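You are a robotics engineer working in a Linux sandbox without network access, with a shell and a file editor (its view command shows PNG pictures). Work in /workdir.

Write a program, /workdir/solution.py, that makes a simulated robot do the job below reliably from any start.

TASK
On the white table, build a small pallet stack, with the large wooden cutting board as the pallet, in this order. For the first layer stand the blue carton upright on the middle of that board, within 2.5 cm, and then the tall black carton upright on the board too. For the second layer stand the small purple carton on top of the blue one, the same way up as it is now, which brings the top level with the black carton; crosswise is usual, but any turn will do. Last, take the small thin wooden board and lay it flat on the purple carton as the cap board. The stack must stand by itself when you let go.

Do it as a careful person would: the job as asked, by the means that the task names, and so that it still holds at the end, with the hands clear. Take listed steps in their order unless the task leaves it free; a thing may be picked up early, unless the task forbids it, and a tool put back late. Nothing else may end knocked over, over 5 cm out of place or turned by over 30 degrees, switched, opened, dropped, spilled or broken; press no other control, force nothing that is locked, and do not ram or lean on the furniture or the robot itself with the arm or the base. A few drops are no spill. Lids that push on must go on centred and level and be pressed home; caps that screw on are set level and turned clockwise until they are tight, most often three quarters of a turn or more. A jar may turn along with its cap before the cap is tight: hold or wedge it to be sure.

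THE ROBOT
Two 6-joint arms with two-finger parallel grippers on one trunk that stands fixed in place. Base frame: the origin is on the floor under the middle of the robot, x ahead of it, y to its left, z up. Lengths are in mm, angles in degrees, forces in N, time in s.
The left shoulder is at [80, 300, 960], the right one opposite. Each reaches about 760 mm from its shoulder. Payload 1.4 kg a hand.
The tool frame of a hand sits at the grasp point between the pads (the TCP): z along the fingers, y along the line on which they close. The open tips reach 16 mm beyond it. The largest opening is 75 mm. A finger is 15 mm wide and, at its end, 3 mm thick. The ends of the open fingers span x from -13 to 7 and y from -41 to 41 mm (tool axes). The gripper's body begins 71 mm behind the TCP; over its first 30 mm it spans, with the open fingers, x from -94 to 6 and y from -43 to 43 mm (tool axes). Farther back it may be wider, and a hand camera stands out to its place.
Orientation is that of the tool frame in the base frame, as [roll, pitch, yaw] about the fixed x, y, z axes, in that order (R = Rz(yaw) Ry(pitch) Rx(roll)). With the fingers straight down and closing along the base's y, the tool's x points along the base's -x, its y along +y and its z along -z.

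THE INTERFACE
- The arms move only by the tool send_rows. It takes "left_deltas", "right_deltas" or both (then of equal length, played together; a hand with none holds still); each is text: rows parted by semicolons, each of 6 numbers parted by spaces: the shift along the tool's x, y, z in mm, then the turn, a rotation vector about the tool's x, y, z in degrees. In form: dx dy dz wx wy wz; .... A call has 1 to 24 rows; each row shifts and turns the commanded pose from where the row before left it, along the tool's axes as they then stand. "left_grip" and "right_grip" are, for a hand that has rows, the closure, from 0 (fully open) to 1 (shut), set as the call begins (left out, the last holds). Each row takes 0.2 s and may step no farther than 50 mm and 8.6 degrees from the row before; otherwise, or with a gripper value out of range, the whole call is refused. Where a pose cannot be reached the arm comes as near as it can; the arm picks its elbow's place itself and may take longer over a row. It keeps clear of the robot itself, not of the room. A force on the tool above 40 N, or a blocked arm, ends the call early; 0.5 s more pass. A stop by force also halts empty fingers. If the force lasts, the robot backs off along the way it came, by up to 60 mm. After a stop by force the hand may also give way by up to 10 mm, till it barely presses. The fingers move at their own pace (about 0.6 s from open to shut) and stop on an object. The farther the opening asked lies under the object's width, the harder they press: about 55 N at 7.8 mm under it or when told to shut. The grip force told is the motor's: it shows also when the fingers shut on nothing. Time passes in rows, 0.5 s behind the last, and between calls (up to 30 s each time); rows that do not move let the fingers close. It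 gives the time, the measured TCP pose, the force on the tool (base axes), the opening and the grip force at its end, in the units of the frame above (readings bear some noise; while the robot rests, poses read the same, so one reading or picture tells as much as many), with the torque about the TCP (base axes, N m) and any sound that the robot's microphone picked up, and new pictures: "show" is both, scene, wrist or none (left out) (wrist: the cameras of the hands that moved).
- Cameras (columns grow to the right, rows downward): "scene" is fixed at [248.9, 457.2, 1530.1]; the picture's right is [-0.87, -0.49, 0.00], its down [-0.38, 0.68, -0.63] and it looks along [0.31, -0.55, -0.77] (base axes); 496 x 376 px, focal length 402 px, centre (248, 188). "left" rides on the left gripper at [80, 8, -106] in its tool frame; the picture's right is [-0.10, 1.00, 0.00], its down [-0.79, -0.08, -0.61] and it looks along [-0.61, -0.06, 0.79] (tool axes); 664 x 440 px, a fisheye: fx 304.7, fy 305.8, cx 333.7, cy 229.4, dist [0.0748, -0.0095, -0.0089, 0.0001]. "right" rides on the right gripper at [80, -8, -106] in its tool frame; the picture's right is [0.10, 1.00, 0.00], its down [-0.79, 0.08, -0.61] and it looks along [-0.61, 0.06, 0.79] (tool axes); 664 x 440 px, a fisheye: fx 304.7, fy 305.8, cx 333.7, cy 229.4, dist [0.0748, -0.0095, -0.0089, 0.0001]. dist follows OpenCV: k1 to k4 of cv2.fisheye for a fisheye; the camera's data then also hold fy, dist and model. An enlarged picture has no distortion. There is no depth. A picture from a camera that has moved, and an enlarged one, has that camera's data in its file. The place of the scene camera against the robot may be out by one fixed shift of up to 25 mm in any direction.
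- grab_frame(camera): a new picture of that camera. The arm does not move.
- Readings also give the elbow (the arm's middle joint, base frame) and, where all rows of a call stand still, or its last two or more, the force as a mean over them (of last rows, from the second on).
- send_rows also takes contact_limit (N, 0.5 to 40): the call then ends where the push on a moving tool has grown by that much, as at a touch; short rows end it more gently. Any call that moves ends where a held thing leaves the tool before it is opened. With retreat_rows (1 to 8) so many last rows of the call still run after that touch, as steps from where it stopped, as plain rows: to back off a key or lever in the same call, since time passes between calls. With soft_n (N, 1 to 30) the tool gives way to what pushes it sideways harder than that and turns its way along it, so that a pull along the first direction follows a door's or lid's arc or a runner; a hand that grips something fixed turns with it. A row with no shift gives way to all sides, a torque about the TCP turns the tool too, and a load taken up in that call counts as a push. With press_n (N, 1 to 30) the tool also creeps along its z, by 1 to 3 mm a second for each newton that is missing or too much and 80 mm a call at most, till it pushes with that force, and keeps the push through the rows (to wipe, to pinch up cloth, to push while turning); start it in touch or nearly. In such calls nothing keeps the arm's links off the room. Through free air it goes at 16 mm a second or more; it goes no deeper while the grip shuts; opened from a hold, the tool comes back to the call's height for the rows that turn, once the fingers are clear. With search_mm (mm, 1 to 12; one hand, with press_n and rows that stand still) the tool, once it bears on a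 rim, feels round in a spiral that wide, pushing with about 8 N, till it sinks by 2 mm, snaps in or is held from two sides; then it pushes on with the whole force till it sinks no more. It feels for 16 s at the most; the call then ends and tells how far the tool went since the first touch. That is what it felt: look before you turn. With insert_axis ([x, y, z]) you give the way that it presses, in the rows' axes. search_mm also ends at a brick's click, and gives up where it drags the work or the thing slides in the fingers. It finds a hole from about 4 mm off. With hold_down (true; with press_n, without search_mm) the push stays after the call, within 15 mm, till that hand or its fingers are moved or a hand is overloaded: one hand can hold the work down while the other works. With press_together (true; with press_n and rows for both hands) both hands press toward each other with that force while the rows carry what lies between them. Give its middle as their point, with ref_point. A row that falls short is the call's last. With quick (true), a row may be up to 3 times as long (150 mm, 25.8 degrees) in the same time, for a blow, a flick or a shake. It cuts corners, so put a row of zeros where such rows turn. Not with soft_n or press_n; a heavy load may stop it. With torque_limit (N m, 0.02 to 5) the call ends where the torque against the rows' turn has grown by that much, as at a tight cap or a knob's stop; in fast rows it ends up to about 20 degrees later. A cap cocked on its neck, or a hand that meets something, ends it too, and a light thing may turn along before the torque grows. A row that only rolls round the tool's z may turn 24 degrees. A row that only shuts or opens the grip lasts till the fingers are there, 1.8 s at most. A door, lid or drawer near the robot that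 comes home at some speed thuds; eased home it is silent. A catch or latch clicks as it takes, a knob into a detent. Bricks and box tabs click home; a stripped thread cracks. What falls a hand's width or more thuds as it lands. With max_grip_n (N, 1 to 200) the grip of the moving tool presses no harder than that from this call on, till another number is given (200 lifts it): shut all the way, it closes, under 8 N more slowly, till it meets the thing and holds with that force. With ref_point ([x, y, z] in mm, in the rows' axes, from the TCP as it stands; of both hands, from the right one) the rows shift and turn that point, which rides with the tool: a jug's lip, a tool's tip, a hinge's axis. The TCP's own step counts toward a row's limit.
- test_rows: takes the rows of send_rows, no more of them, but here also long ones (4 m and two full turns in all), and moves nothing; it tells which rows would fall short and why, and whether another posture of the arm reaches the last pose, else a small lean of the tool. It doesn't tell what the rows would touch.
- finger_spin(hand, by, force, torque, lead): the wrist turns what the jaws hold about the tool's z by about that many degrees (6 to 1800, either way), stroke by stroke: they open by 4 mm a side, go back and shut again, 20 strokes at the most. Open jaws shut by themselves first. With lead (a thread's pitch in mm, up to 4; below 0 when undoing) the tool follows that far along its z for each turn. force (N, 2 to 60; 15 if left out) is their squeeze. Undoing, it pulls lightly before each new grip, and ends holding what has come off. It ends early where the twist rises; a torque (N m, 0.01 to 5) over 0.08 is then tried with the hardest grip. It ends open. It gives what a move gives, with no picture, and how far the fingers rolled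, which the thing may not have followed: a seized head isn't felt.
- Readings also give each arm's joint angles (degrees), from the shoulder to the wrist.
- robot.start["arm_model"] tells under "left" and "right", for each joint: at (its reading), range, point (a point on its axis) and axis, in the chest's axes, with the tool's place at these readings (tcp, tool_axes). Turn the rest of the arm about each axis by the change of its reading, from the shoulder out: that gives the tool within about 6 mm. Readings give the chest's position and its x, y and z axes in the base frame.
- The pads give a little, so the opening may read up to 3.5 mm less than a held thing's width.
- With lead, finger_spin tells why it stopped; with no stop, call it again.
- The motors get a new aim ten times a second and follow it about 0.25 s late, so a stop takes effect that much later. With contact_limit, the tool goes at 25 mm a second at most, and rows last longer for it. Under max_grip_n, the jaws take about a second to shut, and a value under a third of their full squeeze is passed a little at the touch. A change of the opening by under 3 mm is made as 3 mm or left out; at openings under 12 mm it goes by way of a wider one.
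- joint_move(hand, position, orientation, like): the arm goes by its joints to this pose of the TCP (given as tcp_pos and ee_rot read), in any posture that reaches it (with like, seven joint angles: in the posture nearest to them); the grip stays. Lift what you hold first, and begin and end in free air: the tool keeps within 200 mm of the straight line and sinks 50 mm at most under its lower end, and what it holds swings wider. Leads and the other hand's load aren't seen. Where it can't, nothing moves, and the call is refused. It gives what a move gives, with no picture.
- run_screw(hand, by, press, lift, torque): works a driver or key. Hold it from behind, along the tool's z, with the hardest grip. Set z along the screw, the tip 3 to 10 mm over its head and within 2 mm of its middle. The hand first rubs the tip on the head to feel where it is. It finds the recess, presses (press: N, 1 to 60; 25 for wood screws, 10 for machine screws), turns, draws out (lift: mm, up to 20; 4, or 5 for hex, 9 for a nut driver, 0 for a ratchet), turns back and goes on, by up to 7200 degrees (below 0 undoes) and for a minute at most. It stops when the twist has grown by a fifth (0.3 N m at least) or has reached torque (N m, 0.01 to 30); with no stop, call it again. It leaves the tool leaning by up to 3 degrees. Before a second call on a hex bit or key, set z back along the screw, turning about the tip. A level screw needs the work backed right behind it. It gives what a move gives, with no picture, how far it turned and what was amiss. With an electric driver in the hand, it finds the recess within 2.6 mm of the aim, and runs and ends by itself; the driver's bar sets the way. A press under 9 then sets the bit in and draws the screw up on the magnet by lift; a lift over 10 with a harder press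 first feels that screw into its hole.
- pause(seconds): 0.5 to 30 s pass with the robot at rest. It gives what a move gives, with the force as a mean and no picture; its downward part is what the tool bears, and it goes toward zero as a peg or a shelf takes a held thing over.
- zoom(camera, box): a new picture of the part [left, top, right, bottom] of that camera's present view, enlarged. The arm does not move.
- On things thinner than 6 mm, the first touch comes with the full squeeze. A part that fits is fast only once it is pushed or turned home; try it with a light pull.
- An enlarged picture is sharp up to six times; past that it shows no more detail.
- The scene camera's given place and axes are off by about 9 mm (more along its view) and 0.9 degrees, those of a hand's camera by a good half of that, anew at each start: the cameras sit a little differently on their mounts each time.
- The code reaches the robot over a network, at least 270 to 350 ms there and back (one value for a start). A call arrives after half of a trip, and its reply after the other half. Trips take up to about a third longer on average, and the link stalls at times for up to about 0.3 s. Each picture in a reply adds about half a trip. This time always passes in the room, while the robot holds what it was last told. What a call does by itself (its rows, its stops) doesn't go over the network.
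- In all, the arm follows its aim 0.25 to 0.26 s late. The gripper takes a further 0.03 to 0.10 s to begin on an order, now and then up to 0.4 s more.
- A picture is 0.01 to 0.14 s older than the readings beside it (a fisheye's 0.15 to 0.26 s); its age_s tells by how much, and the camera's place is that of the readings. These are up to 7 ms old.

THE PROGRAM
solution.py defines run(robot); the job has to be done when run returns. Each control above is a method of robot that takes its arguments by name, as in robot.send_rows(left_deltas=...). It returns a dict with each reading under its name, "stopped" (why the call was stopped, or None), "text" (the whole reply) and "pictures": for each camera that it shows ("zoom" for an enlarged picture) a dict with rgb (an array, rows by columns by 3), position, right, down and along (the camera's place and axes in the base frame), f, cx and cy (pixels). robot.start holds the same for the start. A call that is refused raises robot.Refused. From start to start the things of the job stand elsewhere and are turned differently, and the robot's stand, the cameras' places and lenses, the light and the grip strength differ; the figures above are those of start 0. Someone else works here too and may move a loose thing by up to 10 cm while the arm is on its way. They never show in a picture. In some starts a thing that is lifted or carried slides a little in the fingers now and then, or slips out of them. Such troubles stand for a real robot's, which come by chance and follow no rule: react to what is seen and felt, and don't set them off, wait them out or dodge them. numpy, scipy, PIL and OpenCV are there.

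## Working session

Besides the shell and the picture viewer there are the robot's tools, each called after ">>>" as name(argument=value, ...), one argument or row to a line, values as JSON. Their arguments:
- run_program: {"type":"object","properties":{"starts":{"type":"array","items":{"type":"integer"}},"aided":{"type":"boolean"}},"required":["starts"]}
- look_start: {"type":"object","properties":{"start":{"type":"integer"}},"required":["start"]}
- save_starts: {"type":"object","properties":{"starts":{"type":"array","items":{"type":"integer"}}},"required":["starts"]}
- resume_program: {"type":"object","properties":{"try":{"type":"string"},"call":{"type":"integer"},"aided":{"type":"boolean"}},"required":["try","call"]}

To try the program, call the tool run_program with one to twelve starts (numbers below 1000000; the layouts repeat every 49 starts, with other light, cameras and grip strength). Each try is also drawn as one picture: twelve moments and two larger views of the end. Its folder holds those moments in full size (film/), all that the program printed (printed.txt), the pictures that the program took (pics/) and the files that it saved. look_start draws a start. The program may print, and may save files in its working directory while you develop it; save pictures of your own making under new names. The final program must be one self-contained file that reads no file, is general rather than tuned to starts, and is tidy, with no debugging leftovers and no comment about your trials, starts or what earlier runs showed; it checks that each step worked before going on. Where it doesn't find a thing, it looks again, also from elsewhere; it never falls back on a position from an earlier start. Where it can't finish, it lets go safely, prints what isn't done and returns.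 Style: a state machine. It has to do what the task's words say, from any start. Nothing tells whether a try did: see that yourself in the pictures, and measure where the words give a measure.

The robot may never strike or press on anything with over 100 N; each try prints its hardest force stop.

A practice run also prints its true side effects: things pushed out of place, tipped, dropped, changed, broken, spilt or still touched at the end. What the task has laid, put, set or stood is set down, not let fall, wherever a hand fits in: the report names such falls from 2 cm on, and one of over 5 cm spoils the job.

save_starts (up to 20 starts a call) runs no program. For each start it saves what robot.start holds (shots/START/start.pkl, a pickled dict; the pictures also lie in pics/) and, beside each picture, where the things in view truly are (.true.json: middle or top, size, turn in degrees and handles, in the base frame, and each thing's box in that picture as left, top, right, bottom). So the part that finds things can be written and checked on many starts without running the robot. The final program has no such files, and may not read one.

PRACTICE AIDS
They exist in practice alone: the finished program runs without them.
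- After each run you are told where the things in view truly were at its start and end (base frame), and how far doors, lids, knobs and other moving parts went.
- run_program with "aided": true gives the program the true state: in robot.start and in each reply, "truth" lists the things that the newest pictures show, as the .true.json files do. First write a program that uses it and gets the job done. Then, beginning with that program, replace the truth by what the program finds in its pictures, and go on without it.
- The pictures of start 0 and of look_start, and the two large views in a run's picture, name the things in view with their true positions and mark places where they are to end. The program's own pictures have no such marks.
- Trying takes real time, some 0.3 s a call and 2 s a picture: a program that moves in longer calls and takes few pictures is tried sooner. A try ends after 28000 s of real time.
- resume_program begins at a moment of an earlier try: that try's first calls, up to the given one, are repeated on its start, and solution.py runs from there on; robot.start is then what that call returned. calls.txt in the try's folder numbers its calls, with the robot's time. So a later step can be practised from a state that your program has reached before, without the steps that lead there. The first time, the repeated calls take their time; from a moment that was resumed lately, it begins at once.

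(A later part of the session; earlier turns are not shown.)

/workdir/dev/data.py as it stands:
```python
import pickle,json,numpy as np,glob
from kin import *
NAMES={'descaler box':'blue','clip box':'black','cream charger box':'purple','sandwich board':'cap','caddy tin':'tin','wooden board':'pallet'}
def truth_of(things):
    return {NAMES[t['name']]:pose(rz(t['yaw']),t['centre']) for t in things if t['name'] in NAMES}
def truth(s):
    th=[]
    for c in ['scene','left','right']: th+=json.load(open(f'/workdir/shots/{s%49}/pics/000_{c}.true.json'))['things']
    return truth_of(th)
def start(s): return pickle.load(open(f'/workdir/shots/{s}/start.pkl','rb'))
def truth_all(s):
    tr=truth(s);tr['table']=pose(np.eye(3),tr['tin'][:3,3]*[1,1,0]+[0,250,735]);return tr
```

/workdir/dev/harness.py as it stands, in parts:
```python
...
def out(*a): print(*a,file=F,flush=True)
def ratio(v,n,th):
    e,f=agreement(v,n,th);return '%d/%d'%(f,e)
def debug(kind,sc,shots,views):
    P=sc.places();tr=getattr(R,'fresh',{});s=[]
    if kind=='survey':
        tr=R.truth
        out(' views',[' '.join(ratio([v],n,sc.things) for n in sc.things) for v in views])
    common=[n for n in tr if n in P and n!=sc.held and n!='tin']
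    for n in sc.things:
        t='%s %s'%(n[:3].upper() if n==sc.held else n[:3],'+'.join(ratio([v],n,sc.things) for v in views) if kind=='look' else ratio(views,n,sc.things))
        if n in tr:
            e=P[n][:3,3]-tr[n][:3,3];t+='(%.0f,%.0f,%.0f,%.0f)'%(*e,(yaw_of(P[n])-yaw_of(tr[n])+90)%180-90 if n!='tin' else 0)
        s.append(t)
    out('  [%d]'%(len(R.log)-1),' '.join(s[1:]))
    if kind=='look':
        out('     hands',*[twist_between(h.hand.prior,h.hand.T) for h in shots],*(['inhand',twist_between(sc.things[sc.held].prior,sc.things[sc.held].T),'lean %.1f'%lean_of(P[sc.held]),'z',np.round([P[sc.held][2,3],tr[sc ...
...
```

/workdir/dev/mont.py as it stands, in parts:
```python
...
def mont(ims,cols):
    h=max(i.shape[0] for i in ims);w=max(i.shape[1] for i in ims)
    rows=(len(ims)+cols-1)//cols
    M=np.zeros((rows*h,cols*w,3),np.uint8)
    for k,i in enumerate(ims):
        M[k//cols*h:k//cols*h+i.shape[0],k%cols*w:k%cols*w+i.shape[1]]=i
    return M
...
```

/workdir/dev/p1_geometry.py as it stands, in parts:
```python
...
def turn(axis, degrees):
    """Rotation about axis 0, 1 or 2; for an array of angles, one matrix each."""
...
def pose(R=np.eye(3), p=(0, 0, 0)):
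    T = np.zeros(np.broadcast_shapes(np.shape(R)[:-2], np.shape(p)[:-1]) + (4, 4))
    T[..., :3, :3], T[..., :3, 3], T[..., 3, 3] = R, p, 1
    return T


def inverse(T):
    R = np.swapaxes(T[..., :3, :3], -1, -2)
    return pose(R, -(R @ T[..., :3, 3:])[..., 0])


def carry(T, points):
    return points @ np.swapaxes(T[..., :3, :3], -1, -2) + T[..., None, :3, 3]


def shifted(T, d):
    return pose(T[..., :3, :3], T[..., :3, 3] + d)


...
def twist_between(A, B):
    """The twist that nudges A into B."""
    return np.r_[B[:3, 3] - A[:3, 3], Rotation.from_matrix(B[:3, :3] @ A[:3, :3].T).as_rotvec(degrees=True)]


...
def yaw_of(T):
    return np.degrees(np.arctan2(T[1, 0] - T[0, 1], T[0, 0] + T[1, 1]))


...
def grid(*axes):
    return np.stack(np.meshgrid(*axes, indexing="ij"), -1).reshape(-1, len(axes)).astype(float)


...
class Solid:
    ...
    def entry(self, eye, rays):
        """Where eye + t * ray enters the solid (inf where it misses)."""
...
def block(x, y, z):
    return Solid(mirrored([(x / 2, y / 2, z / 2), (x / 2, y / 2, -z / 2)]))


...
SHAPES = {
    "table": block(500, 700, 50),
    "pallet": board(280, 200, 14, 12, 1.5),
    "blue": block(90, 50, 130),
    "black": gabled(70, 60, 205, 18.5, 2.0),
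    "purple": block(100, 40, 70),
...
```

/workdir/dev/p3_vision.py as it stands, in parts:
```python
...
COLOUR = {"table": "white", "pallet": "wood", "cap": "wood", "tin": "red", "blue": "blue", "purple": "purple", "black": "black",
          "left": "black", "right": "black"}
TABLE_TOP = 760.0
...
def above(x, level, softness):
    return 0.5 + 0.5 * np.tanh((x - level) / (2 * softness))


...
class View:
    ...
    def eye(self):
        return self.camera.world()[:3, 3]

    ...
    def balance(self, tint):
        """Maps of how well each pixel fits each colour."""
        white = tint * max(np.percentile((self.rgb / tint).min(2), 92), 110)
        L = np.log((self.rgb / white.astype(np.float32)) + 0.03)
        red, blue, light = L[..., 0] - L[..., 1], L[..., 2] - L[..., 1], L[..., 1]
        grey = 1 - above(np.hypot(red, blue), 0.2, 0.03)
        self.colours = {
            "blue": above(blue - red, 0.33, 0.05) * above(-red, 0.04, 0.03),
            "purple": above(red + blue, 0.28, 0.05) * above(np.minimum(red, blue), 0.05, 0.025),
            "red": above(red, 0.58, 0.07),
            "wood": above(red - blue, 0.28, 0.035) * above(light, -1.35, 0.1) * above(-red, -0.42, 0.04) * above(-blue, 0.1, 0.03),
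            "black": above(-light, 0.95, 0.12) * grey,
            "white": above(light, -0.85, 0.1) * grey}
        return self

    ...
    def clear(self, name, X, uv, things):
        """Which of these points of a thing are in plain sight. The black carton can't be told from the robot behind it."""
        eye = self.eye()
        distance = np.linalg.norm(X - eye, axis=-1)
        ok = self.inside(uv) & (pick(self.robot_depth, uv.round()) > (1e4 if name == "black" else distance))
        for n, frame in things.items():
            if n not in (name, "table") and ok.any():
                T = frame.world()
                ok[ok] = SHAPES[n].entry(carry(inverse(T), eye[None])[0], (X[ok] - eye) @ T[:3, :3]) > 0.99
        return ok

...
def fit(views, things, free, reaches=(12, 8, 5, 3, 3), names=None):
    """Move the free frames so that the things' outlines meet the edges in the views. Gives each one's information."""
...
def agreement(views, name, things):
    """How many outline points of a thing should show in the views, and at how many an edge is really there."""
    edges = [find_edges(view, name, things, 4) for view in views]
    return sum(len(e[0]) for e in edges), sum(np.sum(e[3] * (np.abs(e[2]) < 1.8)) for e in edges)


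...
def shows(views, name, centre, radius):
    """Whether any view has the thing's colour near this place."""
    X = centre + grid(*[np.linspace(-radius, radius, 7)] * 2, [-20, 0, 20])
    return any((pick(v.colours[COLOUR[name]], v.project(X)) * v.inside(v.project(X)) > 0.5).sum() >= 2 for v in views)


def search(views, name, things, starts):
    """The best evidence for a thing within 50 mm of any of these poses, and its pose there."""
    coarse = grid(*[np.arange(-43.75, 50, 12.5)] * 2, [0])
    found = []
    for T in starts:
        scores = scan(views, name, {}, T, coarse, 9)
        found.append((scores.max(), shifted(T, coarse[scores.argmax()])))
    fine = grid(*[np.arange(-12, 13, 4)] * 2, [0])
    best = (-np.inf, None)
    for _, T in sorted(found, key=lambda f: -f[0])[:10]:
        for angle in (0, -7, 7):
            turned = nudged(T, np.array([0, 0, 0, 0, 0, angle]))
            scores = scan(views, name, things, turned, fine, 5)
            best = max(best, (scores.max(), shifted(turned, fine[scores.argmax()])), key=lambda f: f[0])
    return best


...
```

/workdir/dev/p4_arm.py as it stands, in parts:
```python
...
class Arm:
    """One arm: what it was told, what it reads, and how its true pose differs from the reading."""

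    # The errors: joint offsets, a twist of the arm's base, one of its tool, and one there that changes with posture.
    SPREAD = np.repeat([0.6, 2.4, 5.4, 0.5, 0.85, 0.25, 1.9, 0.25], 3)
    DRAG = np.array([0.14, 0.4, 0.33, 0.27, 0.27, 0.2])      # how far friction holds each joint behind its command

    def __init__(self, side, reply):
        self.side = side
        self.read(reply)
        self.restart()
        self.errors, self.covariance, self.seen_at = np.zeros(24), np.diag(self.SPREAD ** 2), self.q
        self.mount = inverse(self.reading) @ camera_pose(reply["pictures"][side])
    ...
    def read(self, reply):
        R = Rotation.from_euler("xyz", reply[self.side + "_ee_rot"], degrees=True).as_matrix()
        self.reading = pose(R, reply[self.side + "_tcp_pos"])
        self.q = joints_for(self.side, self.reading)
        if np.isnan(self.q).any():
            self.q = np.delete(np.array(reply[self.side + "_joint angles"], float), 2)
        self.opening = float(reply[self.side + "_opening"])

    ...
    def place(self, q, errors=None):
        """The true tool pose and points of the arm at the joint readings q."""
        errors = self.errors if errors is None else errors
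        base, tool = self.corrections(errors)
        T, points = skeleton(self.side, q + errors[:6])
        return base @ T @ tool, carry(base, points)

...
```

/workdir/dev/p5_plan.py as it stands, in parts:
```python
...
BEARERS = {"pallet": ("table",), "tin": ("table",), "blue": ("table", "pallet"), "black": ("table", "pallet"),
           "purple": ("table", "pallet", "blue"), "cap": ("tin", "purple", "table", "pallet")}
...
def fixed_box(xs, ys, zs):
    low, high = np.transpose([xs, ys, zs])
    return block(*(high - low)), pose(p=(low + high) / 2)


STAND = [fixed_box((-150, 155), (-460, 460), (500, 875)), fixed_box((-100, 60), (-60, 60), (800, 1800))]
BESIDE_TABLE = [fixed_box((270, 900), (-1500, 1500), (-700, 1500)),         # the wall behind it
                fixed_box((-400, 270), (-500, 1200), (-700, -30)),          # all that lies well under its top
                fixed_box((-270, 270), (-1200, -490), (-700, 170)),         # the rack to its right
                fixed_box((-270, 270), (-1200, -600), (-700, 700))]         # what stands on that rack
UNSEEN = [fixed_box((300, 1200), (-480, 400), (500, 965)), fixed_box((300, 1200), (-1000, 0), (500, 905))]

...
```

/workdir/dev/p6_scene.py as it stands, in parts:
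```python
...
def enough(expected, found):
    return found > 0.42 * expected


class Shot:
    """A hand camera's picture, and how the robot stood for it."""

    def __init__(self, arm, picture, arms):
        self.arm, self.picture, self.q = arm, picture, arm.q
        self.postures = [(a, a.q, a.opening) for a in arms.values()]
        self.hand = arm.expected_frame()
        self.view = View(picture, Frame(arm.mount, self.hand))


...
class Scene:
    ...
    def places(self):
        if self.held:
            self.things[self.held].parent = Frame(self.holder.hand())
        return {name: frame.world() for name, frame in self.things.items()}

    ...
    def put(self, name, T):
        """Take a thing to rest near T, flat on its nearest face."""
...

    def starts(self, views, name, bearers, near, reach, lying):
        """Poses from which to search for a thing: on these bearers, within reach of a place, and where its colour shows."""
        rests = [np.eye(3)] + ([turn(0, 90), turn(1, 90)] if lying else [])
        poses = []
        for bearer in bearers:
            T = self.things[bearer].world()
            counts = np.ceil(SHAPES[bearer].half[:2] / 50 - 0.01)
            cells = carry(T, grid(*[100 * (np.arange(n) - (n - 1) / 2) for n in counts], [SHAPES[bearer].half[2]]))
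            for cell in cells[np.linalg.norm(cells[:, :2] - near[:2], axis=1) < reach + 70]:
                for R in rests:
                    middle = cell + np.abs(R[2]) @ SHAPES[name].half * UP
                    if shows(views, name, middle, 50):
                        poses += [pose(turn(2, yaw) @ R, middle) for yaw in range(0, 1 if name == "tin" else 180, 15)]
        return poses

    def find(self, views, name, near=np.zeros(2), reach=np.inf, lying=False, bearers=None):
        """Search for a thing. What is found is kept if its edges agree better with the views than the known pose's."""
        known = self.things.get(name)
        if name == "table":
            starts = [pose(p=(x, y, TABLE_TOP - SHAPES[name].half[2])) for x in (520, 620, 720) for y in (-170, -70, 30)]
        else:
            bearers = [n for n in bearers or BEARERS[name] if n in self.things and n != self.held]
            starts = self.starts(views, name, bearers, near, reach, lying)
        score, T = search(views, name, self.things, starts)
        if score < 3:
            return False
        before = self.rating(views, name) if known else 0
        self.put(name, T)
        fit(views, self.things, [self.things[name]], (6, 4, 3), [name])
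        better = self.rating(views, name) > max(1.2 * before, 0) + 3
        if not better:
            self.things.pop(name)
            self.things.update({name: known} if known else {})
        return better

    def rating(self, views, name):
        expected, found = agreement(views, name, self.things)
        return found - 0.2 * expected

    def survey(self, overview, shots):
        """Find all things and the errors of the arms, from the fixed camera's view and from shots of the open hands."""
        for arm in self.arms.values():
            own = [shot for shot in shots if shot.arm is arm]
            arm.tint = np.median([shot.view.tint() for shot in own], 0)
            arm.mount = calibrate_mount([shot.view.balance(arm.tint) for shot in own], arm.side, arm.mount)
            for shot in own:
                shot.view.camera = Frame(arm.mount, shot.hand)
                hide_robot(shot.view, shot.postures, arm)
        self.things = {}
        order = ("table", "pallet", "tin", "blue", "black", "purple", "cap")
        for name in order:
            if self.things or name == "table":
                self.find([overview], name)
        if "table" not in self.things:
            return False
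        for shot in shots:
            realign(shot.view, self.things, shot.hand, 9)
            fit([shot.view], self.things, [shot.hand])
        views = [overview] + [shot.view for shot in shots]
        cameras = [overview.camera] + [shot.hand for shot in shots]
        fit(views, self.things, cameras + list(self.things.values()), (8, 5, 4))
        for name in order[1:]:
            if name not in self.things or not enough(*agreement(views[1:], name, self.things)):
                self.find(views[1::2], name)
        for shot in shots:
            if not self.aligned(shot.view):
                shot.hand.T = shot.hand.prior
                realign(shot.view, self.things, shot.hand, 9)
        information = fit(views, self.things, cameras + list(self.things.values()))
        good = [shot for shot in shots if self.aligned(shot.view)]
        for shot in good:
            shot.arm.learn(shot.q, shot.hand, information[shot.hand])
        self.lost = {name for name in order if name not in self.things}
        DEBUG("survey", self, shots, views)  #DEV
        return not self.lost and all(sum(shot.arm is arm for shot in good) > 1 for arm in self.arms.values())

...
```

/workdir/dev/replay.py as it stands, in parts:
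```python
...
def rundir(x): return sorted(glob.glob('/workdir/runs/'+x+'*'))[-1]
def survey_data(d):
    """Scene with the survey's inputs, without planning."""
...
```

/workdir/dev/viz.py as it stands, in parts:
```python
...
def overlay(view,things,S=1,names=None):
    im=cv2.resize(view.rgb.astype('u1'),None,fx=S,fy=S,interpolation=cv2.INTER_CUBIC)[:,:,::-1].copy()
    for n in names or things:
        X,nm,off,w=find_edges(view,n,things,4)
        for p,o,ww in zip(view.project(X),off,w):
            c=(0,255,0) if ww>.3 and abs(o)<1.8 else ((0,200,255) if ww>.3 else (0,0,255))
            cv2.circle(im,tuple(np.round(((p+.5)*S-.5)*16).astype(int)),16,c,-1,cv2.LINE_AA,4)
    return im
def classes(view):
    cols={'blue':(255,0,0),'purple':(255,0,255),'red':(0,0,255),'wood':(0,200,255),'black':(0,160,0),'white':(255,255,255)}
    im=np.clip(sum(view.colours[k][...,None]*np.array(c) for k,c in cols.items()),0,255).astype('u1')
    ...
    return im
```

View /workdir/view/a.png

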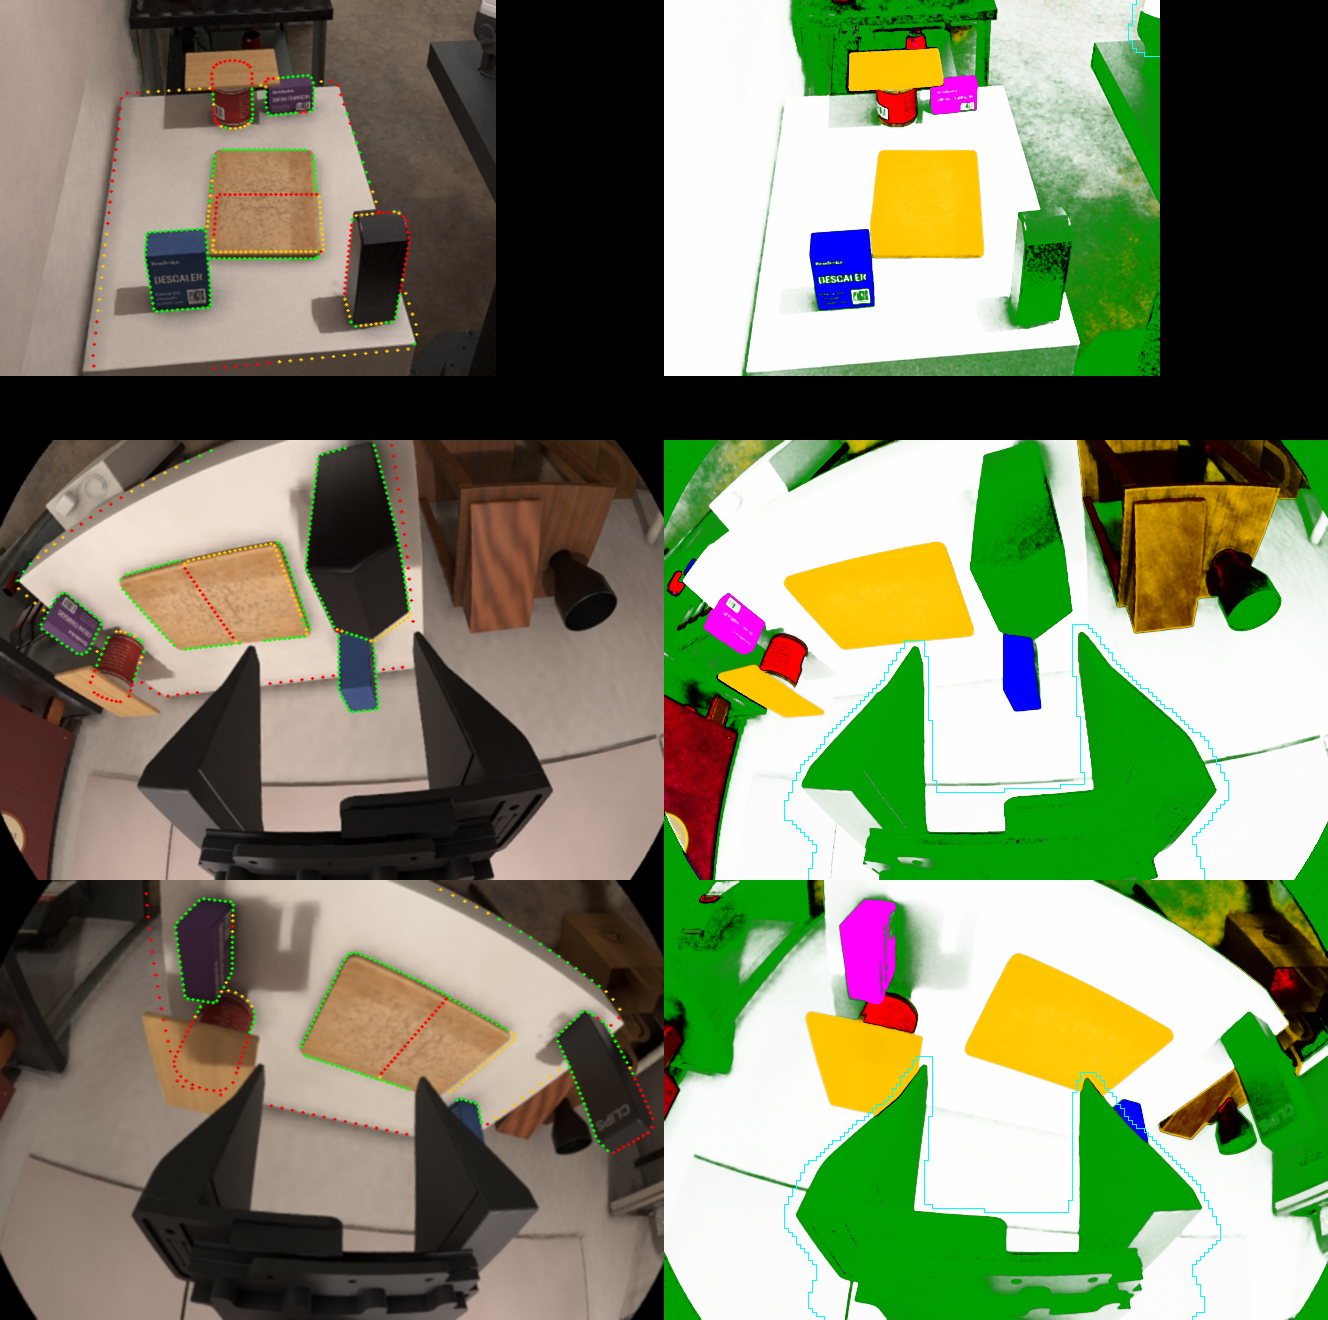

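```bash
cd /workdir; python - <<'E'
def sub(p,a,b,n=1):
    s=open(p).read();assert a in s,(p,a);open(p,'w').write(s.replace(a,b) if n==0 else s.replace(a,b,n))
sub('dev/p1_geometry.py','"table": block(500, 700, 50),','"table": block(500, 700, 1),')
sub('dev/p3_vision.py','"white": above(light, -0.85, 0.1) * grey}','"white": np.clip(1 + light / 0.6, 0, 1) * grey}')
sub('dev/p3_vision.py','''        """Which of these points of a thing are in plain sight. The black carton can't be told from the robot behind it."""''','''        """Which of these points of a thing are in plain sight, and not in front of something of the same colour."""''')
sub('dev/p3_vision.py','''ok[ok] = SHAPES[n].entry(carry(inverse(T), eye[None])[0], (X[ok] - eye) @ T[:3, :3]) > 0.99''','''entry = SHAPES[n].entry(carry(inverse(T), eye[None])[0], (X[ok] - eye) @ T[:3, :3])
                ok[ok] = entry > (1e3 if COLOUR[n] == COLOUR[name] else 0.99)''')
sub('dev/p5_plan.py','''BESIDE_TABLE = [fixed_box((270, 900), (-1500, 1500), (-700, 1500)),         # the wall behind it
                fixed_box((-400, 270), (-500, 1200), (-700, -30)),          # all that lies well under its top
                fixed_box((-270, 270), (-1200, -490), (-700, 170)),         # the rack to its right
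                fixed_box((-270, 270), (-1200, -600), (-700, 700))]         # what stands on that rack''','''BESIDE_TABLE = [fixed_box((270, 900), (-1500, 1500), (-700, 1500)),         # the wall behind it
                fixed_box((-250, 250), (-350, 350), (-700, -20)),           # its own body
                fixed_box((-400, 270), (-500, 1200), (-700, -50)),          # all that lies well under its top
                fixed_box((-270, 270), (-1200, -490), (-700, 145)),         # the rack to its right
                fixed_box((-270, 270), (-1200, -600), (-700, 700))]         # what stands on that rack''')
sub('dev/p4_arm.py','[0.6, 2.4, 5.4, 0.5, 0.85, 0.25, 1.9, 0.25]','[0.6, 2.4, 8.0, 0.7, 0.85, 0.25, 1.9, 0.25]')
sub('dev/p6_scene.py','''        if not better:
            self.things.pop(name)
            self.things.update({name: known} if known else {})
''','''        if not better and known:
            self.things[name] = known
        elif not better:
            del self.things[name]
''')
sub('dev/p6_scene.py','''        for name in order:
            if self.things or name == "table":
                self.find([overview], name)
        if "table" not in self.things:
            return False
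''','''        if not self.find([overview], "table"):
            return False
        for name in order[1:]:
            self.find([overview], name, bearers=BEARERS[name][:1])
''')
sub('dev/data.py','[0,250,735]','[0,250,759.5]')
sub('dev/harness.py',"out(' views',[' '.join(ratio([v],n,sc.things) for n in sc.things) for v in views])","out(' views',[ '%.2f'%np.divide(*np.sum([agreement([v],n,sc.things) for n in sc.things if n!='table'],0)[::-1]) for v in views])")
E
cat > /tmp/t.py <<'E'
import sys;sys.path.insert(0,'/workdir/dev')
from replay import *
from data import truth_all
p6_scene.DEBUG=lambda *a:None
sc,ov,shots=survey_data(rundir('009'))
sc.survey(ov,shots);tr=truth_all(18)
V=[ov]+[s.view for s in shots]
for n in sc.things: print(n,twist_between(tr[n],sc.things[n].T)[:3],[harness.ratio([v],n,sc.things) for v in V])
print(twist_between(ov.camera.prior,ov.camera.T))
cv2.imwrite('view/a.png',mont([overlay(ov,sc.things),classes(ov),overlay(V[4],sc.things),overlay(V[8],sc.things)],2))
E
python /tmp/t.py
```

```text
table [-0.3 -9.  -0.1] ['76/87', '40/51', '39/66', '50/62', '46/63', '48/55', '33/42', '43/57', '50/70', '48/55', '34/45']
pallet [ 0.4 -9.   0. ] ['73/75', '28/29', '52/52', '39/39', '84/84', '104/104', '57/57', '78/86', '93/93', '103/103', '51/55']
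blue [  4.2 -10.   -0. ] ['52/52', '36/38', '6/12', '50/52', '33/41', '38/45', '34/50', '32/38', '10/10', '27/32', '42/48']
black [ 3.7 -3.7  0.6] ['13/59', '49/61', '17/38', '46/93', '25/93', '57/83', '0/0', '2/2', '25/59', '50/71', '17/32']
purple [-2.4 -8.7  0. ] ['24/32', '18/22', '39/45', '9/9', '30/31', '27/28', '32/33', '16/17', '44/51', '37/40', '0/0']
[12.3 -3.5  2.8  0.5  0.3 -0.1]
```

View /workdir/view/a.png

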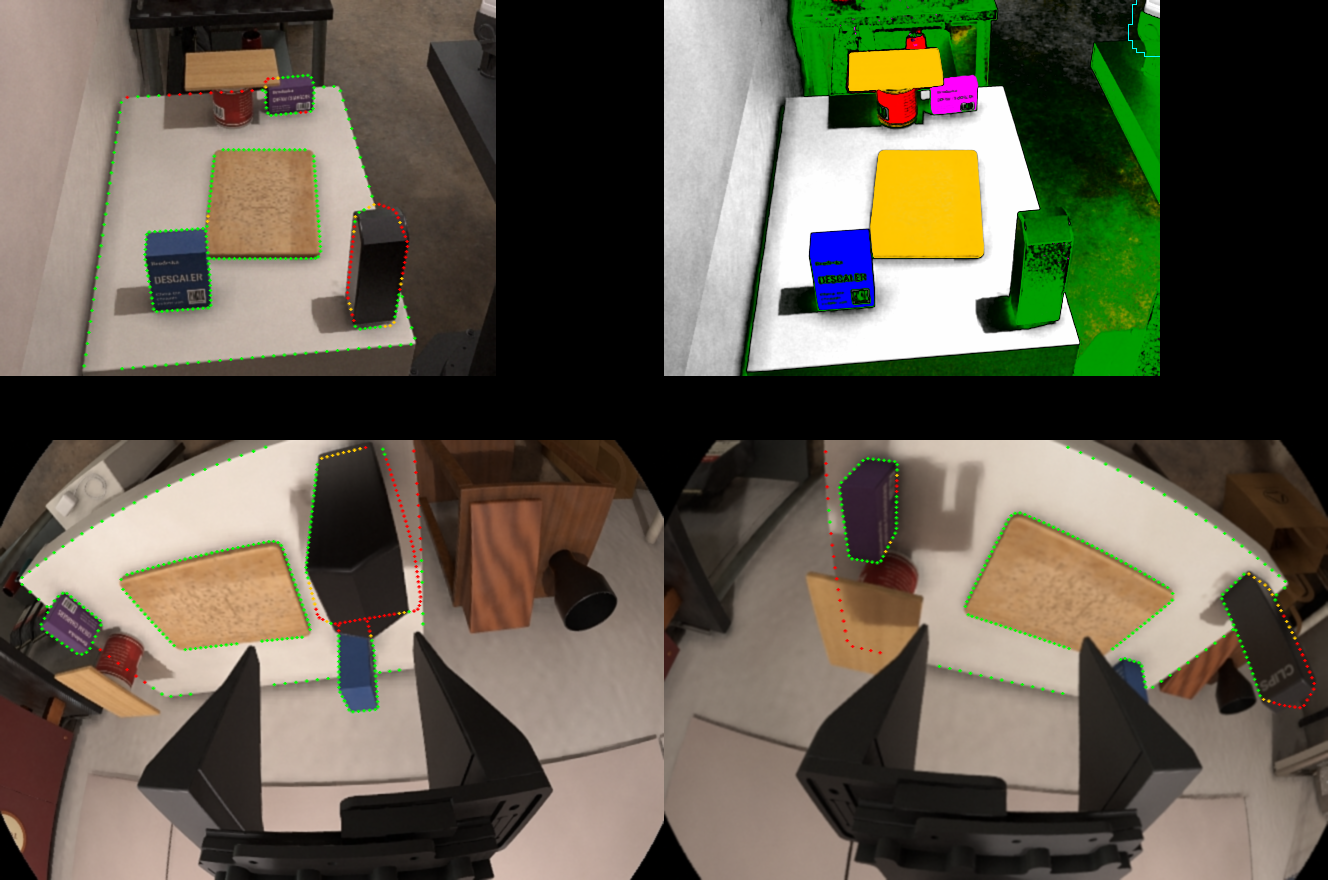

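```bash
cd /workdir; cat > /tmp/sub.py <<'E'
def sub(p,a,b,n=1):
    p='/workdir/dev/'+p;s=open(p).read();assert a in s,(p,a);open(p,'w').write(s.replace(a,b) if n==0 else s.replace(a,b,n))
def cut(p,a,b,new):
    p='/workdir/dev/'+p;s=open(p).read();i=s.index(a);j=s.index(b,i) if b else len(s);open(p,'w').write(s[:i]+new+s[j:])
E
PYTHONPATH=/tmp python - <<'E'
from sub import *
cut('p6_scene.py','    def starts(','    def survey(','''    def find(self, views, name, near=np.zeros(2), reach=np.inf, lying=False, bearers=None):
        """Search for a thing within reach of a place. True if it was found in a new pose."""
        floors = [(n, self.things[n].T) for n in bearers or BEARERS[name] if n in self.things and n != self.held]
        T = search(views, name, self.things, search_starts(views, name, floors, near, reach, lying))
        return T is not None and self.adopt(views, name, [T])

    def find_table(self, views):
        starts = [pose(p=(x, y, TABLE_TOP - SHAPES["table"].half[2])) for x in (520, 620, 720) for y in (-170, -70, 30)]
        T = search(views, "table", {}, starts)
        return T is not None and self.adopt(views, "table", [T])

    def find_cap(self, views):
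        """The cap board hides the tin that bears it, so it is sought first, at the tin's height."""
        floor = shifted(self.things["table"].T, 2 * SHAPES["tin"].half[2] * UP)
        T = search(views, "cap", self.things, search_starts(views, "cap", [("table", floor)], np.zeros(2), np.inf, False))
        if T is not None:
            self.put("tin", T)
            self.adopt(views, "cap", [T])

    def adopt(self, views, name, poses):
        """Fit a thing from each of these poses, and keep the best if its edges agree clearly better than the known pose's."""
        known = self.things.get(name)
        best = (max(1.15 * self.rating(views, name), 0) + 3 if known else 3, known)
        if name == "black":
            poses = poses + [T @ pose(turn(2, angle)) for T in poses for angle in (90, -20, 20)]
        for T in poses:
            self.put(name, T)
            fit(views, self.things, [self.things[name]], (9, 6, 4, 3), [name])
            best = max(best, (self.rating(views, name), self.things[name]), key=lambda option: option[0])
        self.things[name] = best[1]
        if best[1] is None:
            del self.things[name]
        return best[1] is not known

    def rating(self, views, name):
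        expected, found = agreement(views, name, self.things)
        return found - 0.2 * expected

''')
sub('p6_scene.py','class Shot:','''def search_starts(views, name, floors, near, reach, lying):
    """Poses from which to search for a thing: on these floors, within reach of a place, and where its colour shows."""
    rests = [np.eye(3)] + ([turn(0, 90), turn(1, 90)] if lying else [])
    poses = []
    for floor, T in floors:
        counts = np.ceil(SHAPES[floor].half[:2] / 50 - 0.01)
        cells = carry(T, grid(*[100 * (np.arange(n) - (n - 1) / 2) for n in counts], [SHAPES[floor].half[2]]))
        for cell in cells[np.linalg.norm(cells[:, :2] - near[:2], axis=1) < reach + 70]:
            for R in rests:
                middle = cell + np.abs(R[2]) @ SHAPES[name].half * UP
                if shows(views, name, middle, 50):
                    poses += [pose(turn(2, yaw) @ R, middle) for yaw in range(0, 1 if name == "tin" else 180, 15)]
    return poses


class Shot:''')
cut('p6_scene.py','        order = (','        for shot in shots:\n            realign','''        if not self.find_table([overview]):
            return False
        for name in ("pallet", "blue", "black", "purple"):
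            self.find([overview], name, bearers=["table"])
        self.find_cap([overview])
''')
cut('p6_scene.py','        for name in order[1:]:\n            if name not in self.things or','        for shot in shots:\n            if not self.aligned','''        if "cap" not in self.things or not enough(*agreement(views, "cap", self.things)):
            self.find_cap(views[1::2])
        for name in BEARERS:
            if name not in self.things or not enough(*agreement(views, name, self.things)):
                self.find(views[1::2], name)
        if "black" in self.things:
            self.adopt(views, "black", [self.things["black"].T])
''')
sub('p6_scene.py','for name in order if name not in','for name in BEARERS if name not in')
sub('p3_vision.py','"""The best evidence for a thing within 50 mm of any of these poses, and its pose there."""','"""The pose with the best evidence for a thing within 50 mm of any of these; None if there is hardly any."""')
sub('p3_vision.py','    best = (-np.inf, None)\n    for _, T in sorted','    best = (3, None)\n    for _, T in sorted')
sub('p3_vision.py','key=lambda f: f[0])\n    return best\n','key=lambda f: f[0])\n    return best[1]\n')
sub('harness.py',"    common=[n for n in tr if n in P and n!=sc.held and n!='tin']\n","""    common=[n for n in R.truth if n in P and n!=sc.held and n in tr]
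    global GAUGE
    if kind=='survey' and len(common)>2: GAUGE=gauge(P,tr,common)
    P={n:GAUGE@T for n,T in P.items()}
""")
sub('harness.py',"def debug(","""GAUGE=np.eye(4)
def gauge(P,tr,names):
    A=np.array([P[n][:2,3] for n in names]);B=np.array([tr[n][:2,3] for n in names]);w=np.ones(len(A))
    for _ in range(8):
        a,b=w@A/w.sum(),w@B/w.sum();u,v=A-a,B-b
        G=pose(turn(2,np.degrees(np.arctan2(w@(u[:,0]*v[:,1]-u[:,1]*v[:,0]),w@(u*v).sum(1)))));G[:2,3]=b-G[:2,:2]@a
        w=1/(1+((A@G[:2,:2].T+G[:2,3]-B)**2).sum(1)/9)
    return G
def debug(""")
E
cat > /tmp/surv.py <<'E'
import sys;sys.path.insert(0,'/workdir/dev')
from replay import *
from data import truth_all
import time
p6_scene.DEBUG=lambda *a:None
for d in sys.argv[1:]:
    t0=time.process_time();sc,ov,shots=survey_data(d)
    ok=sc.survey(ov,shots);tr=truth_all(int(d.split('start')[-1].strip('/')));P=sc.places()
    G=harness.gauge(P,tr,list(P));V=[ov]+[s.view for s in shots];out=[]
    for n in P:
        T=G@P[n];e,f=agreement(V,n,sc.things);out.append('%s %.1f/%.0f(%.2f)'%(n[:3],np.linalg.norm(T[:3,3]-tr[n][:3,3]),0 if n=='tin' else abs((yaw_of(T)-yaw_of(tr[n])+90)%180-90),f/max(e,1)))
    r=[np.divide(*np.sum([agreement([v],n,sc.things) for n in sc.things if n!='table'],0)[::-1]) for v in V]
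    print(d.split('/')[-1],ok,'%.0fs'%(time.process_time()-t0),' '.join(out),'minview %.2f(%d)'%(min(r),np.argmin(r)),flush=True)
E
python /tmp/surv.py runs/009_start18
```

```text
009_start18 True 8s tab 1.2/0(0.88) pal 0.6/0(0.99) blu 1.7/0(0.88) bla 1.6/0(0.66) pur 0.9/0(0.92) tin 1.4/0(0.65) cap 1.9/0(0.95) minview 0.74(3)
```

>>> run_program(
  starts=[18],
  aided=true,
)

```text
start 18: the program ran to its end; ended at 346 s after 137 calls; force stops 0; side effects: stored pack tipped; fruit board was pushed out of place; picture: runs/010_start18/film.png
truly, at the start (base frame, mm): descaler box middle [724.0, 158.0, 825.0], turned 0.0 degrees; fruit board top [577.0, -49.0, 774.0], turned 85.0 degrees; clip box middle [427.0, 209.0, 862.0], turned 2.0 degrees; cream charger box middle [495.0, -343.0, 795.0], turned -176.0 degrees; sandwich board middle [620.0, -320.0, 885.0], turned 0.0 degrees; caddy tin middle [620.0, -320.0, 820.0], turned 0.0 degrees; wooden board middle [577.0, -49.0, 767.0], turned 85.0 degrees; menu wedge middle [700.0, 460.0, 665.0], turned -90.0 degrees; spare hopper middle [730.0, 620.0, 690.0], turned 0.0 degrees
truly, at the end (base frame, mm): descaler box middle [595.0, -136.0, 839.0], turned 0.0 degrees; fruit board top [597.0, -138.0, 774.0], turned 88.0 degrees; clip box middle [530.0, -10.0, 804.0], turned 16.0 degrees; cream charger box middle [495.0, -343.0, 795.0], turned -176.0 degrees; sandwich board middle [620.0, -321.0, 885.0], turned 0.0 degrees; bean-to-cup steam wand middle [308.0, -840.0, 1106.0], turned to -0.0 degrees (shut 0.0, open 50.0); caddy tin middle [620.0, -321.0, 820.0], turned 0.0 degrees
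truly, parts that move: bean-to-cup steam wand turns from 0 (shut) to 50 (open) degrees: -0 at the start, -0 to -0 on the way, -0 at the end
blue is stacked
black it is not on the pallet
purple it is not on the blue
cap it is not on the purple
```

```bash
cd /workdir; cat $(ls -d runs/* | tail -1)/trace.txt
```

```text
survey t=0 cpu=0 
 views ['0.75', '0.88', '0.80', '0.73', '0.90', '0.92', '0.88', '0.93', '0.87', '0.91', '0.88']
  [26] pal 763/770(-1,0,-0,-0) blu 359/406(1,1,-0,-0) bla 384/593(-1,1,1,-0) pur 277/302(-1,-0,-0,0) tin 118/188(0,-1,0,0) cap 479/506(1,-1,0,-0)
choose t=67 cpu=11 
fetch t=67 cpu=11 blue left cost 2.3 serves None tilt 60 target [578.9 -59.4 839. ]
  [31] pal 27/27+52/52(-1,1,-0,-0) blu 92/92+7/12(0,1,-0,-0) bla 0/0+14/38(-1,1,1,-0) pur 0/0+39/45(-0,-0,-0,0) tin 0/0+12/19(-0,-0,0,0) cap 0/0+38/40(2,-1,0,0)
     hands [ 0.2  0.8 -1.8  0.1  0.1  0. ] [-1.5 -0.5 -0.4  0.2 -0.2 -0.1]
enter t=91 cpu=12 
  [36] pal 11/11+52/52(-0,2,-0,-0) blu 148/152+2/7(0,2,0,0) bla 0/0+14/38(-0,2,1,-0) pur 0/0+39/44(0,-0,-0,0) tin 0/0+12/19(0,-0,0,0) cap 0/0+39/40(3,-1,0,0)
     hands [ 0.2 -2.2 -1.5 -0.1  0.3 -0. ] [-0.1 -0.1 -0.1  0.  -0.   0. ]
grip t=102 cpu=13 
gripped t=109 cpu=13 open 49.2 force [ 1.8 -0.4  1.3] grip 14.8
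  [41] pal 15/16+52/52(-0,2,-0,-0) BLU 128/142+5/10(1,2,1,0) bla 0/0+14/38(-1,2,1,-0) pur 0/0+39/44(-0,0,-0,0) tin 0/0+12/19(-0,-0,0,0) cap 0/0+39/40(3,-0,0,0)
     hands [-0.5 -0.5 -1.6  0.1  0.1 -0.1] [-0.  -0.1  0.  -0.  -0.  -0. ] inhand [-2.7  1.   1.7 -0.2 -2.1  0.1] lean 1.3 z [827.2 826. ]
carry t=112 cpu=14 open 49.2 force [-2.1  0.3 -1.9] grip 15.0
  [44] pal 59/59+48/48(-1,2,-0,-0) BLU 138/142+17/22(1,1,1,0) bla 0/0+14/38(-1,2,1,-0) pur 0/0+39/44(0,1,-0,1) tin 8/30+13/19(0,0,0,0) cap 44/58+39/40(3,-0,0,0)
     hands [ 0.8  2.4 -1.6  0.4  0.  -0.1] [-0.  -0.1 -0.1 -0.   0.  -0. ] inhand [-0.1  0.2  0.  -0.2 -0.4 -0.1] lean 0.4 z [861. 860.]
set_down t=120 cpu=15 blue left cost 0.9 serves None tilt 58 target [579.4 -57.9 838.9]
  [47] pal 67/67+47/48(-1,2,-0,-0) BLU 137/142+18/24(1,2,1,0) bla 0/0+14/38(-0,3,1,-0) pur 0/0+39/44(0,1,-0,1) tin 10/35+13/19(1,0,0,0) cap 30/45+39/40(3,-0,0,0)
     hands [ 0.1  0.   0.   0.   0.  -0. ] [-0. -0.  0. -0.  0. -0.] inhand [ 0.   0.1  0.  -0.1  0.  -0. ] lean 0.2 z [848.6 848. ]
  [51] pal 73/73+45/46(-1,3,-0,0) BLU 140/142+9/14(2,2,1,1) bla 0/0+14/38(-0,3,1,-0) pur 0/0+39/44(0,1,-0,1) tin 14/40+13/19(2,1,0,0) cap 33/46+37/39(3,-0,0,0)
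     hands [-0.3 -0.6  0.1 -0.   0.  -0. ] [ 0. -0.  0.  0. -0. -0.] inhand [-0.1  0.  -0.  -0.  -0.2 -0. ] lean 0.7 z [840. 839.]
let_go t=133 cpu=17 open 49.2 force [ 0.2 -1.5  0.2] grip 14.7
released t=137 cpu=17 open 72.1 force [-0.3  0.6  0. ] grip 0.0
  [54] pal 15/15+47/48(-0,2,-0,0) blu 76/76+12/17(1,3,-0,0) bla 0/0+15/38(-0,3,1,-0) pur 0/0+39/44(0,0,-0,1) tin 7/22+13/19(2,1,0,0) cap 54/56+37/39(3,-1,0,0)
     hands [ 0.4  0.7  0.2  0.1  0.2 -0. ] [ 0.1 -0.1 -0.   0.  -0.  -0. ]
choose t=141 cpu=17 
fetch t=141 cpu=20 black left cost 9.4 serves None tilt 40 target [539.1  42.1 876.3]
  [58] pal 80/80+48/48(-0,3,-0,-0) blu 39/44+12/17(1,3,-0,-1) bla 75/93+16/38(0,3,1,-1) pur 12/12+39/44(1,1,-0,1) tin 17/24+13/19(2,1,0,0) cap 36/37+38/39(3,-1,0,0)
     hands [-1.4  0.5  0.9 -0.2 -0.2  0.1] [ 0.1 -0.   0.1  0.  -0.  -0. ]
enter t=153 cpu=21 
  [62] pal 75/76+48/48(-0,3,-0,-0) blu 50/53+11/16(1,3,-0,-1) bla 85/101+17/28(-0,3,1,-1) pur 0/0+39/44(0,1,-0,1) tin 11/20+13/19(2,1,0,0) cap 28/29+39/40(3,-1,0,0)
     hands [-0.2  0.1  1.2 -0.   0.   0.1] [ 0. -0.  0.  0. -0. -0.]
grip t=162 cpu=21 
gripped t=165 cpu=21 open 58.9 force [-1.5 -0.1  0.4] grip 15.4
  [65] pal 77/77+48/48(-0,2,-0,-0) blu 46/50+11/16(1,3,-0,-2) BLA 80/99+9/29(1,2,-0,-0) pur 0/0+38/43(0,1,-0,1) tin 16/25+13/19(2,1,0,0) cap 29/31+39/40(3,-1,0,0)
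     hands [-0.2  0.5 -0.6 -0.   0.1  0.1] [ 0. -0.  0.  0. -0. -0.] inhand [-1.7 -0.6  0.7 -0.4 -0.3 -0.4] lean 2.3 z [877. 877.]
carry t=168 cpu=21 open 58.9 force [-1.   0.4 -4.9] grip 14.5
  [68] pal 25/25+45/48(-1,3,-0,-0) blu 92/94+11/17(0,3,-0,-1) BLA 76/97+4/16(4,-1,24,-0) pur 0/0+38/43(0,1,-0,1) tin 6/22+12/19(1,1,0,0) cap 35/36+37/39(3,-1,0,0)
     hands [ 0.9  5.6 -0.4  0.4 -0.   0.2] [ 0.  0.  0. -0.  0. -0.] inhand [ 4.2  4.1 -4.3 -1.1 -0.3  4.1] lean 11.7 z [892.4 868. ]
set_down t=177 cpu=23 black left cost 7.9 serves None tilt 39 target [539.6  42.4 876.2]
  [72] pal 21/21+39/40(-0,2,-0,0) blu 89/90+16/22(1,2,-0,-1) BLA 7/106+9/14(4,4,1,-0) pur 0/0+37/43(1,1,-0,1) tin 6/17+12/19(1,0,0,0) cap 38/40+37/39(3,-1,0,0)
     hands [ 0.5  0.8  1.4 -0.  -0.1  0.1] [-0.   0.  -0.1 -0.   0.  -0. ] inhand [-0.3  0.1 -0.5 -0.1 -0.  -0.1] lean 2.9 z [865.8 865. ]
  [77] pal 21/24+32/33(1,1,0,0) blu 92/94+27/32(1,2,-0,-1) BLA 5/101+11/14(5,7,-8,-6) pur 0/0+39/43(1,1,-0,1) tin 5/13+13/19(1,1,0,0) cap 42/45+36/39(3,-1,1,0)
     hands [ 1.2  3.6 -0.9  0.4 -0.   0.2] [-0.  0.  0.  0.  0.  0.] inhand [-0.8 -0.7 -1.   0.8  0.1  1.1] lean 8.4 z [857.9 866. ]
let_go t=206 cpu=27 open 60.0 force [-3.9  6.8 -0.7] grip 16.7
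released t=210 cpu=27 open 75.0 force [-4.1  3.3 -1.7] grip 0.0
  [81] pal 27/36+24/30(0,2,0,1) blu 46/60+26/30(1,3,-0,0) bla 0/91+1/13(8,1,73,-18) pur 14/16+39/43(1,1,-0,1) tin 7/14+13/19(2,1,0,0) cap 61/62+37/39(3,-0,0,-0)
     hands [-0.4 -2.   0.7 -0.5  0.1 -0.2] [-0. -0.  0.  0. -0.  0.]
choose t=216 cpu=29 
fetch t=216 cpu=29 blue right cost 3.3 serves None tilt 50 target [ 598.9 -146.5  839.1]
  [88] pal 21/31+43/54(0,1,0,1) blu 7/10+86/86(1,3,-0,-0) bla 1/21+1/106(8,1,73,-18) pur 18/20+0/0(1,1,-0,0) tin 5/6+7/8(2,1,0,0) cap 8/10+78/78(3,1,0,-0)
     hands [ 0.3 -1.6  0.6 -0.  -0.   0. ] [ 1.9  0.  -1.6  0.   0.2  0.1]
enter t=237 cpu=30 
  [94] pal 21/32+35/50(-0,1,0,0) blu 4/7+139/144(1,2,0,-1) bla 2/17+0/127(8,1,73,-18) pur 14/15+0/0(1,1,-0,0) tin 5/6+21/31(1,1,0,0) cap 1/3+51/55(3,-1,0,0)
     hands [-0.1 -0.4  0.1  0.  -0.   0. ] [ 0.7  0.5 -1.7 -0.   0.1 -0. ]
grip t=248 cpu=31 
gripped t=257 cpu=32 open 49.4 force [3.9 0.4 0.3] grip 15.4
  [100] pal 20/31+38/62(0,1,0,0) BLU 5/8+132/138(2,2,0,-1) bla 1/16+1/134(9,1,73,-18) pur 14/17+0/0(0,1,-0,0) tin 5/6+19/25(1,1,0,0) cap 2/3+56/59(2,-1,0,-0)
     hands [ 0.1 -0.  -0.   0.   0.   0. ] [-0.5 -0.2 -1.5  0.   0.2  0. ] inhand [-2.2 -0.1  1.6  0.9 -1.4  0.3] lean 2.3 z [841.3 841. ]
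carry t=260 cpu=32 open 49.2 force [ 0.5 -1.  -4.3] grip 14.8
  [102] pal 23/25+23/52(0,1,0,1) BLU 4/10+106/137(1,2,1,-1) bla 14/26+14/93(4,69,59,-59) pur 19/20+0/0(1,1,-0,0) tin 5/6+0/0(1,1,0,0) cap 6/8+29/30(2,-1,0,-0)
     hands [-0.1 -0.1  0.  -0.   0.  -0. ] [ 0.3 -0.3 -0.7 -0.1  0.2 -0.1] inhand [ 0.5 -0.3  0.5 -0.1  0.2 -0.1] lean 1.4 z [867.7 867. ]
carry t=265 cpu=34 open 49.2 force [-7.  -0.5 -4.1] grip 14.6
  [104] pal 24/26+49/71(-0,2,0,0) BLU 7/13+66/135(1,1,-2,-1) bla 17/29+0/6(-8,71,59,-76) pur 13/16+0/0(0,1,-0,0) tin 5/6+17/24(1,1,0,0) cap 0/4+69/72(2,-2,0,-0)
     hands [ 0.  -0.1  0.1  0.   0.  -0. ] [-0.   0.7 -2.2 -0.1  0.1  0.1] inhand [ 1.   0.2  0.9  0.8 -0.4  0.4] lean 0.8 z [854.2 856. ]
carry t=272 cpu=35 open 49.2 force [-5.  -3.4 -3.1] grip 14.4
  [106] pal 24/26+49/70(-0,2,0,0) BLU 7/12+132/138(1,1,1,-2) bla 18/29+0/0(-8,70,59,-76) pur 14/16+0/0(1,1,-0,0) tin 5/6+18/23(1,0,0,0) cap 0/4+70/73(2,-2,0,-1)
     hands [ 0.1 -0.   0.  -0.  -0.  -0. ] [-0.1  0.  -0.6 -0.   0.1  0. ] inhand [-1.7 -0.5 -1.3 -0.  -0.1  0.1] lean 0.5 z [856.8 856. ]
set_down t=276 cpu=35 blue right cost 0.8 serves None tilt 49 target [ 598.5 -147.4  839.1]
  [109] pal 24/26+49/75(-1,1,0,0) BLU 6/12+129/138(2,1,1,-2) bla 15/28+0/0(-9,66,59,-80) pur 14/16+0/0(1,1,-0,0) tin 4/4+19/25(1,-0,0,0) cap 0/2+65/70(3,-2,0,-1)
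     hands [ 0.1  0.   0.   0.  -0.  -0. ] [ 0.3  0.1  0.6  0.1 -0.  -0. ] inhand [-0.  -0.1 -0.   0.1 -0.   0.1] lean 0.4 z [847.6 847. ]
  [112] pal 24/26+46/77(-1,1,0,0) BLU 5/8+128/138(2,0,1,-2) bla 16/27+0/0(-10,66,59,-80) pur 13/15+0/0(1,1,-0,0) tin 3/3+19/28(1,-0,0,0) cap 1/1+60/69(3,-1,0,-1)
     hands [ 0. -0.  0. -0. -0. -0.] [ 0.2  0.2 -0.1  0.1  0.   0. ] inhand [ 0.  -0.1 -0.1  0.1 -0.   0.1] lean 0.3 z [839.6 839. ]
let_go t=286 cpu=36 open 49.2 force [-3.8 -2.2 -0.8] grip 14.6
released t=288 cpu=36 open 72.1 force [-3.1 -1.5 -0.5] grip 0.1
  [116] pal 25/26+44/65(1,1,0,0) blu 6/9+86/86(3,2,0,-0) bla 16/29+0/57(-10,66,59,-80) pur 18/20+8/8(0,0,-0,0) tin 5/6+27/32(1,1,0,0) cap 9/11+78/81(4,-2,0,-0)
     hands [ 0.1  0.   0.1 -0.  -0.   0. ] [ 1.4  0.8  0.7 -0.   0.1 -0.1]
choose t=294 cpu=37 
fetch t=294 cpu=38 black left cost 10.7 serves None tilt 50 target [553.4 -51.2 876.6]
  [122] pal 47/49+28/35(1,1,0,0) blu 0/0+22/27(3,2,-0,-0) bla 8/90+3/24(-12,66,59,-80) pur 26/26+40/45(0,-0,-0,0) tin 0/0+13/19(1,-0,0,0) cap 15/15+36/40(3,-1,0,-1)
     hands [ 2.6  1.4 -0.6  0.1  0.1  0.1] [-1.1 -0.4  0.1  0.2 -0.1 -0.1]
enter t=313 cpu=39 
  [131] pal 33/33+28/35(0,1,0,0) blu 0/0+23/28(2,3,-0,0) bla 3/89+2/21(-12,67,59,-80) pur 22/22+40/45(-0,0,-0,1) tin 0/0+13/19(1,0,0,0) cap 0/0+35/38(3,-1,0,-0)
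     hands [ 0.4 -0.1 -0.8  0.1  0.  -0. ] [-0.3 -0.1  0.2 -0.  -0.  -0. ]
grip t=328 cpu=40 
gripped t=339 cpu=40 open 0.6 force [-0.1 -0.4 -1.4] grip 0.1
finish t=339 cpu=40 
```

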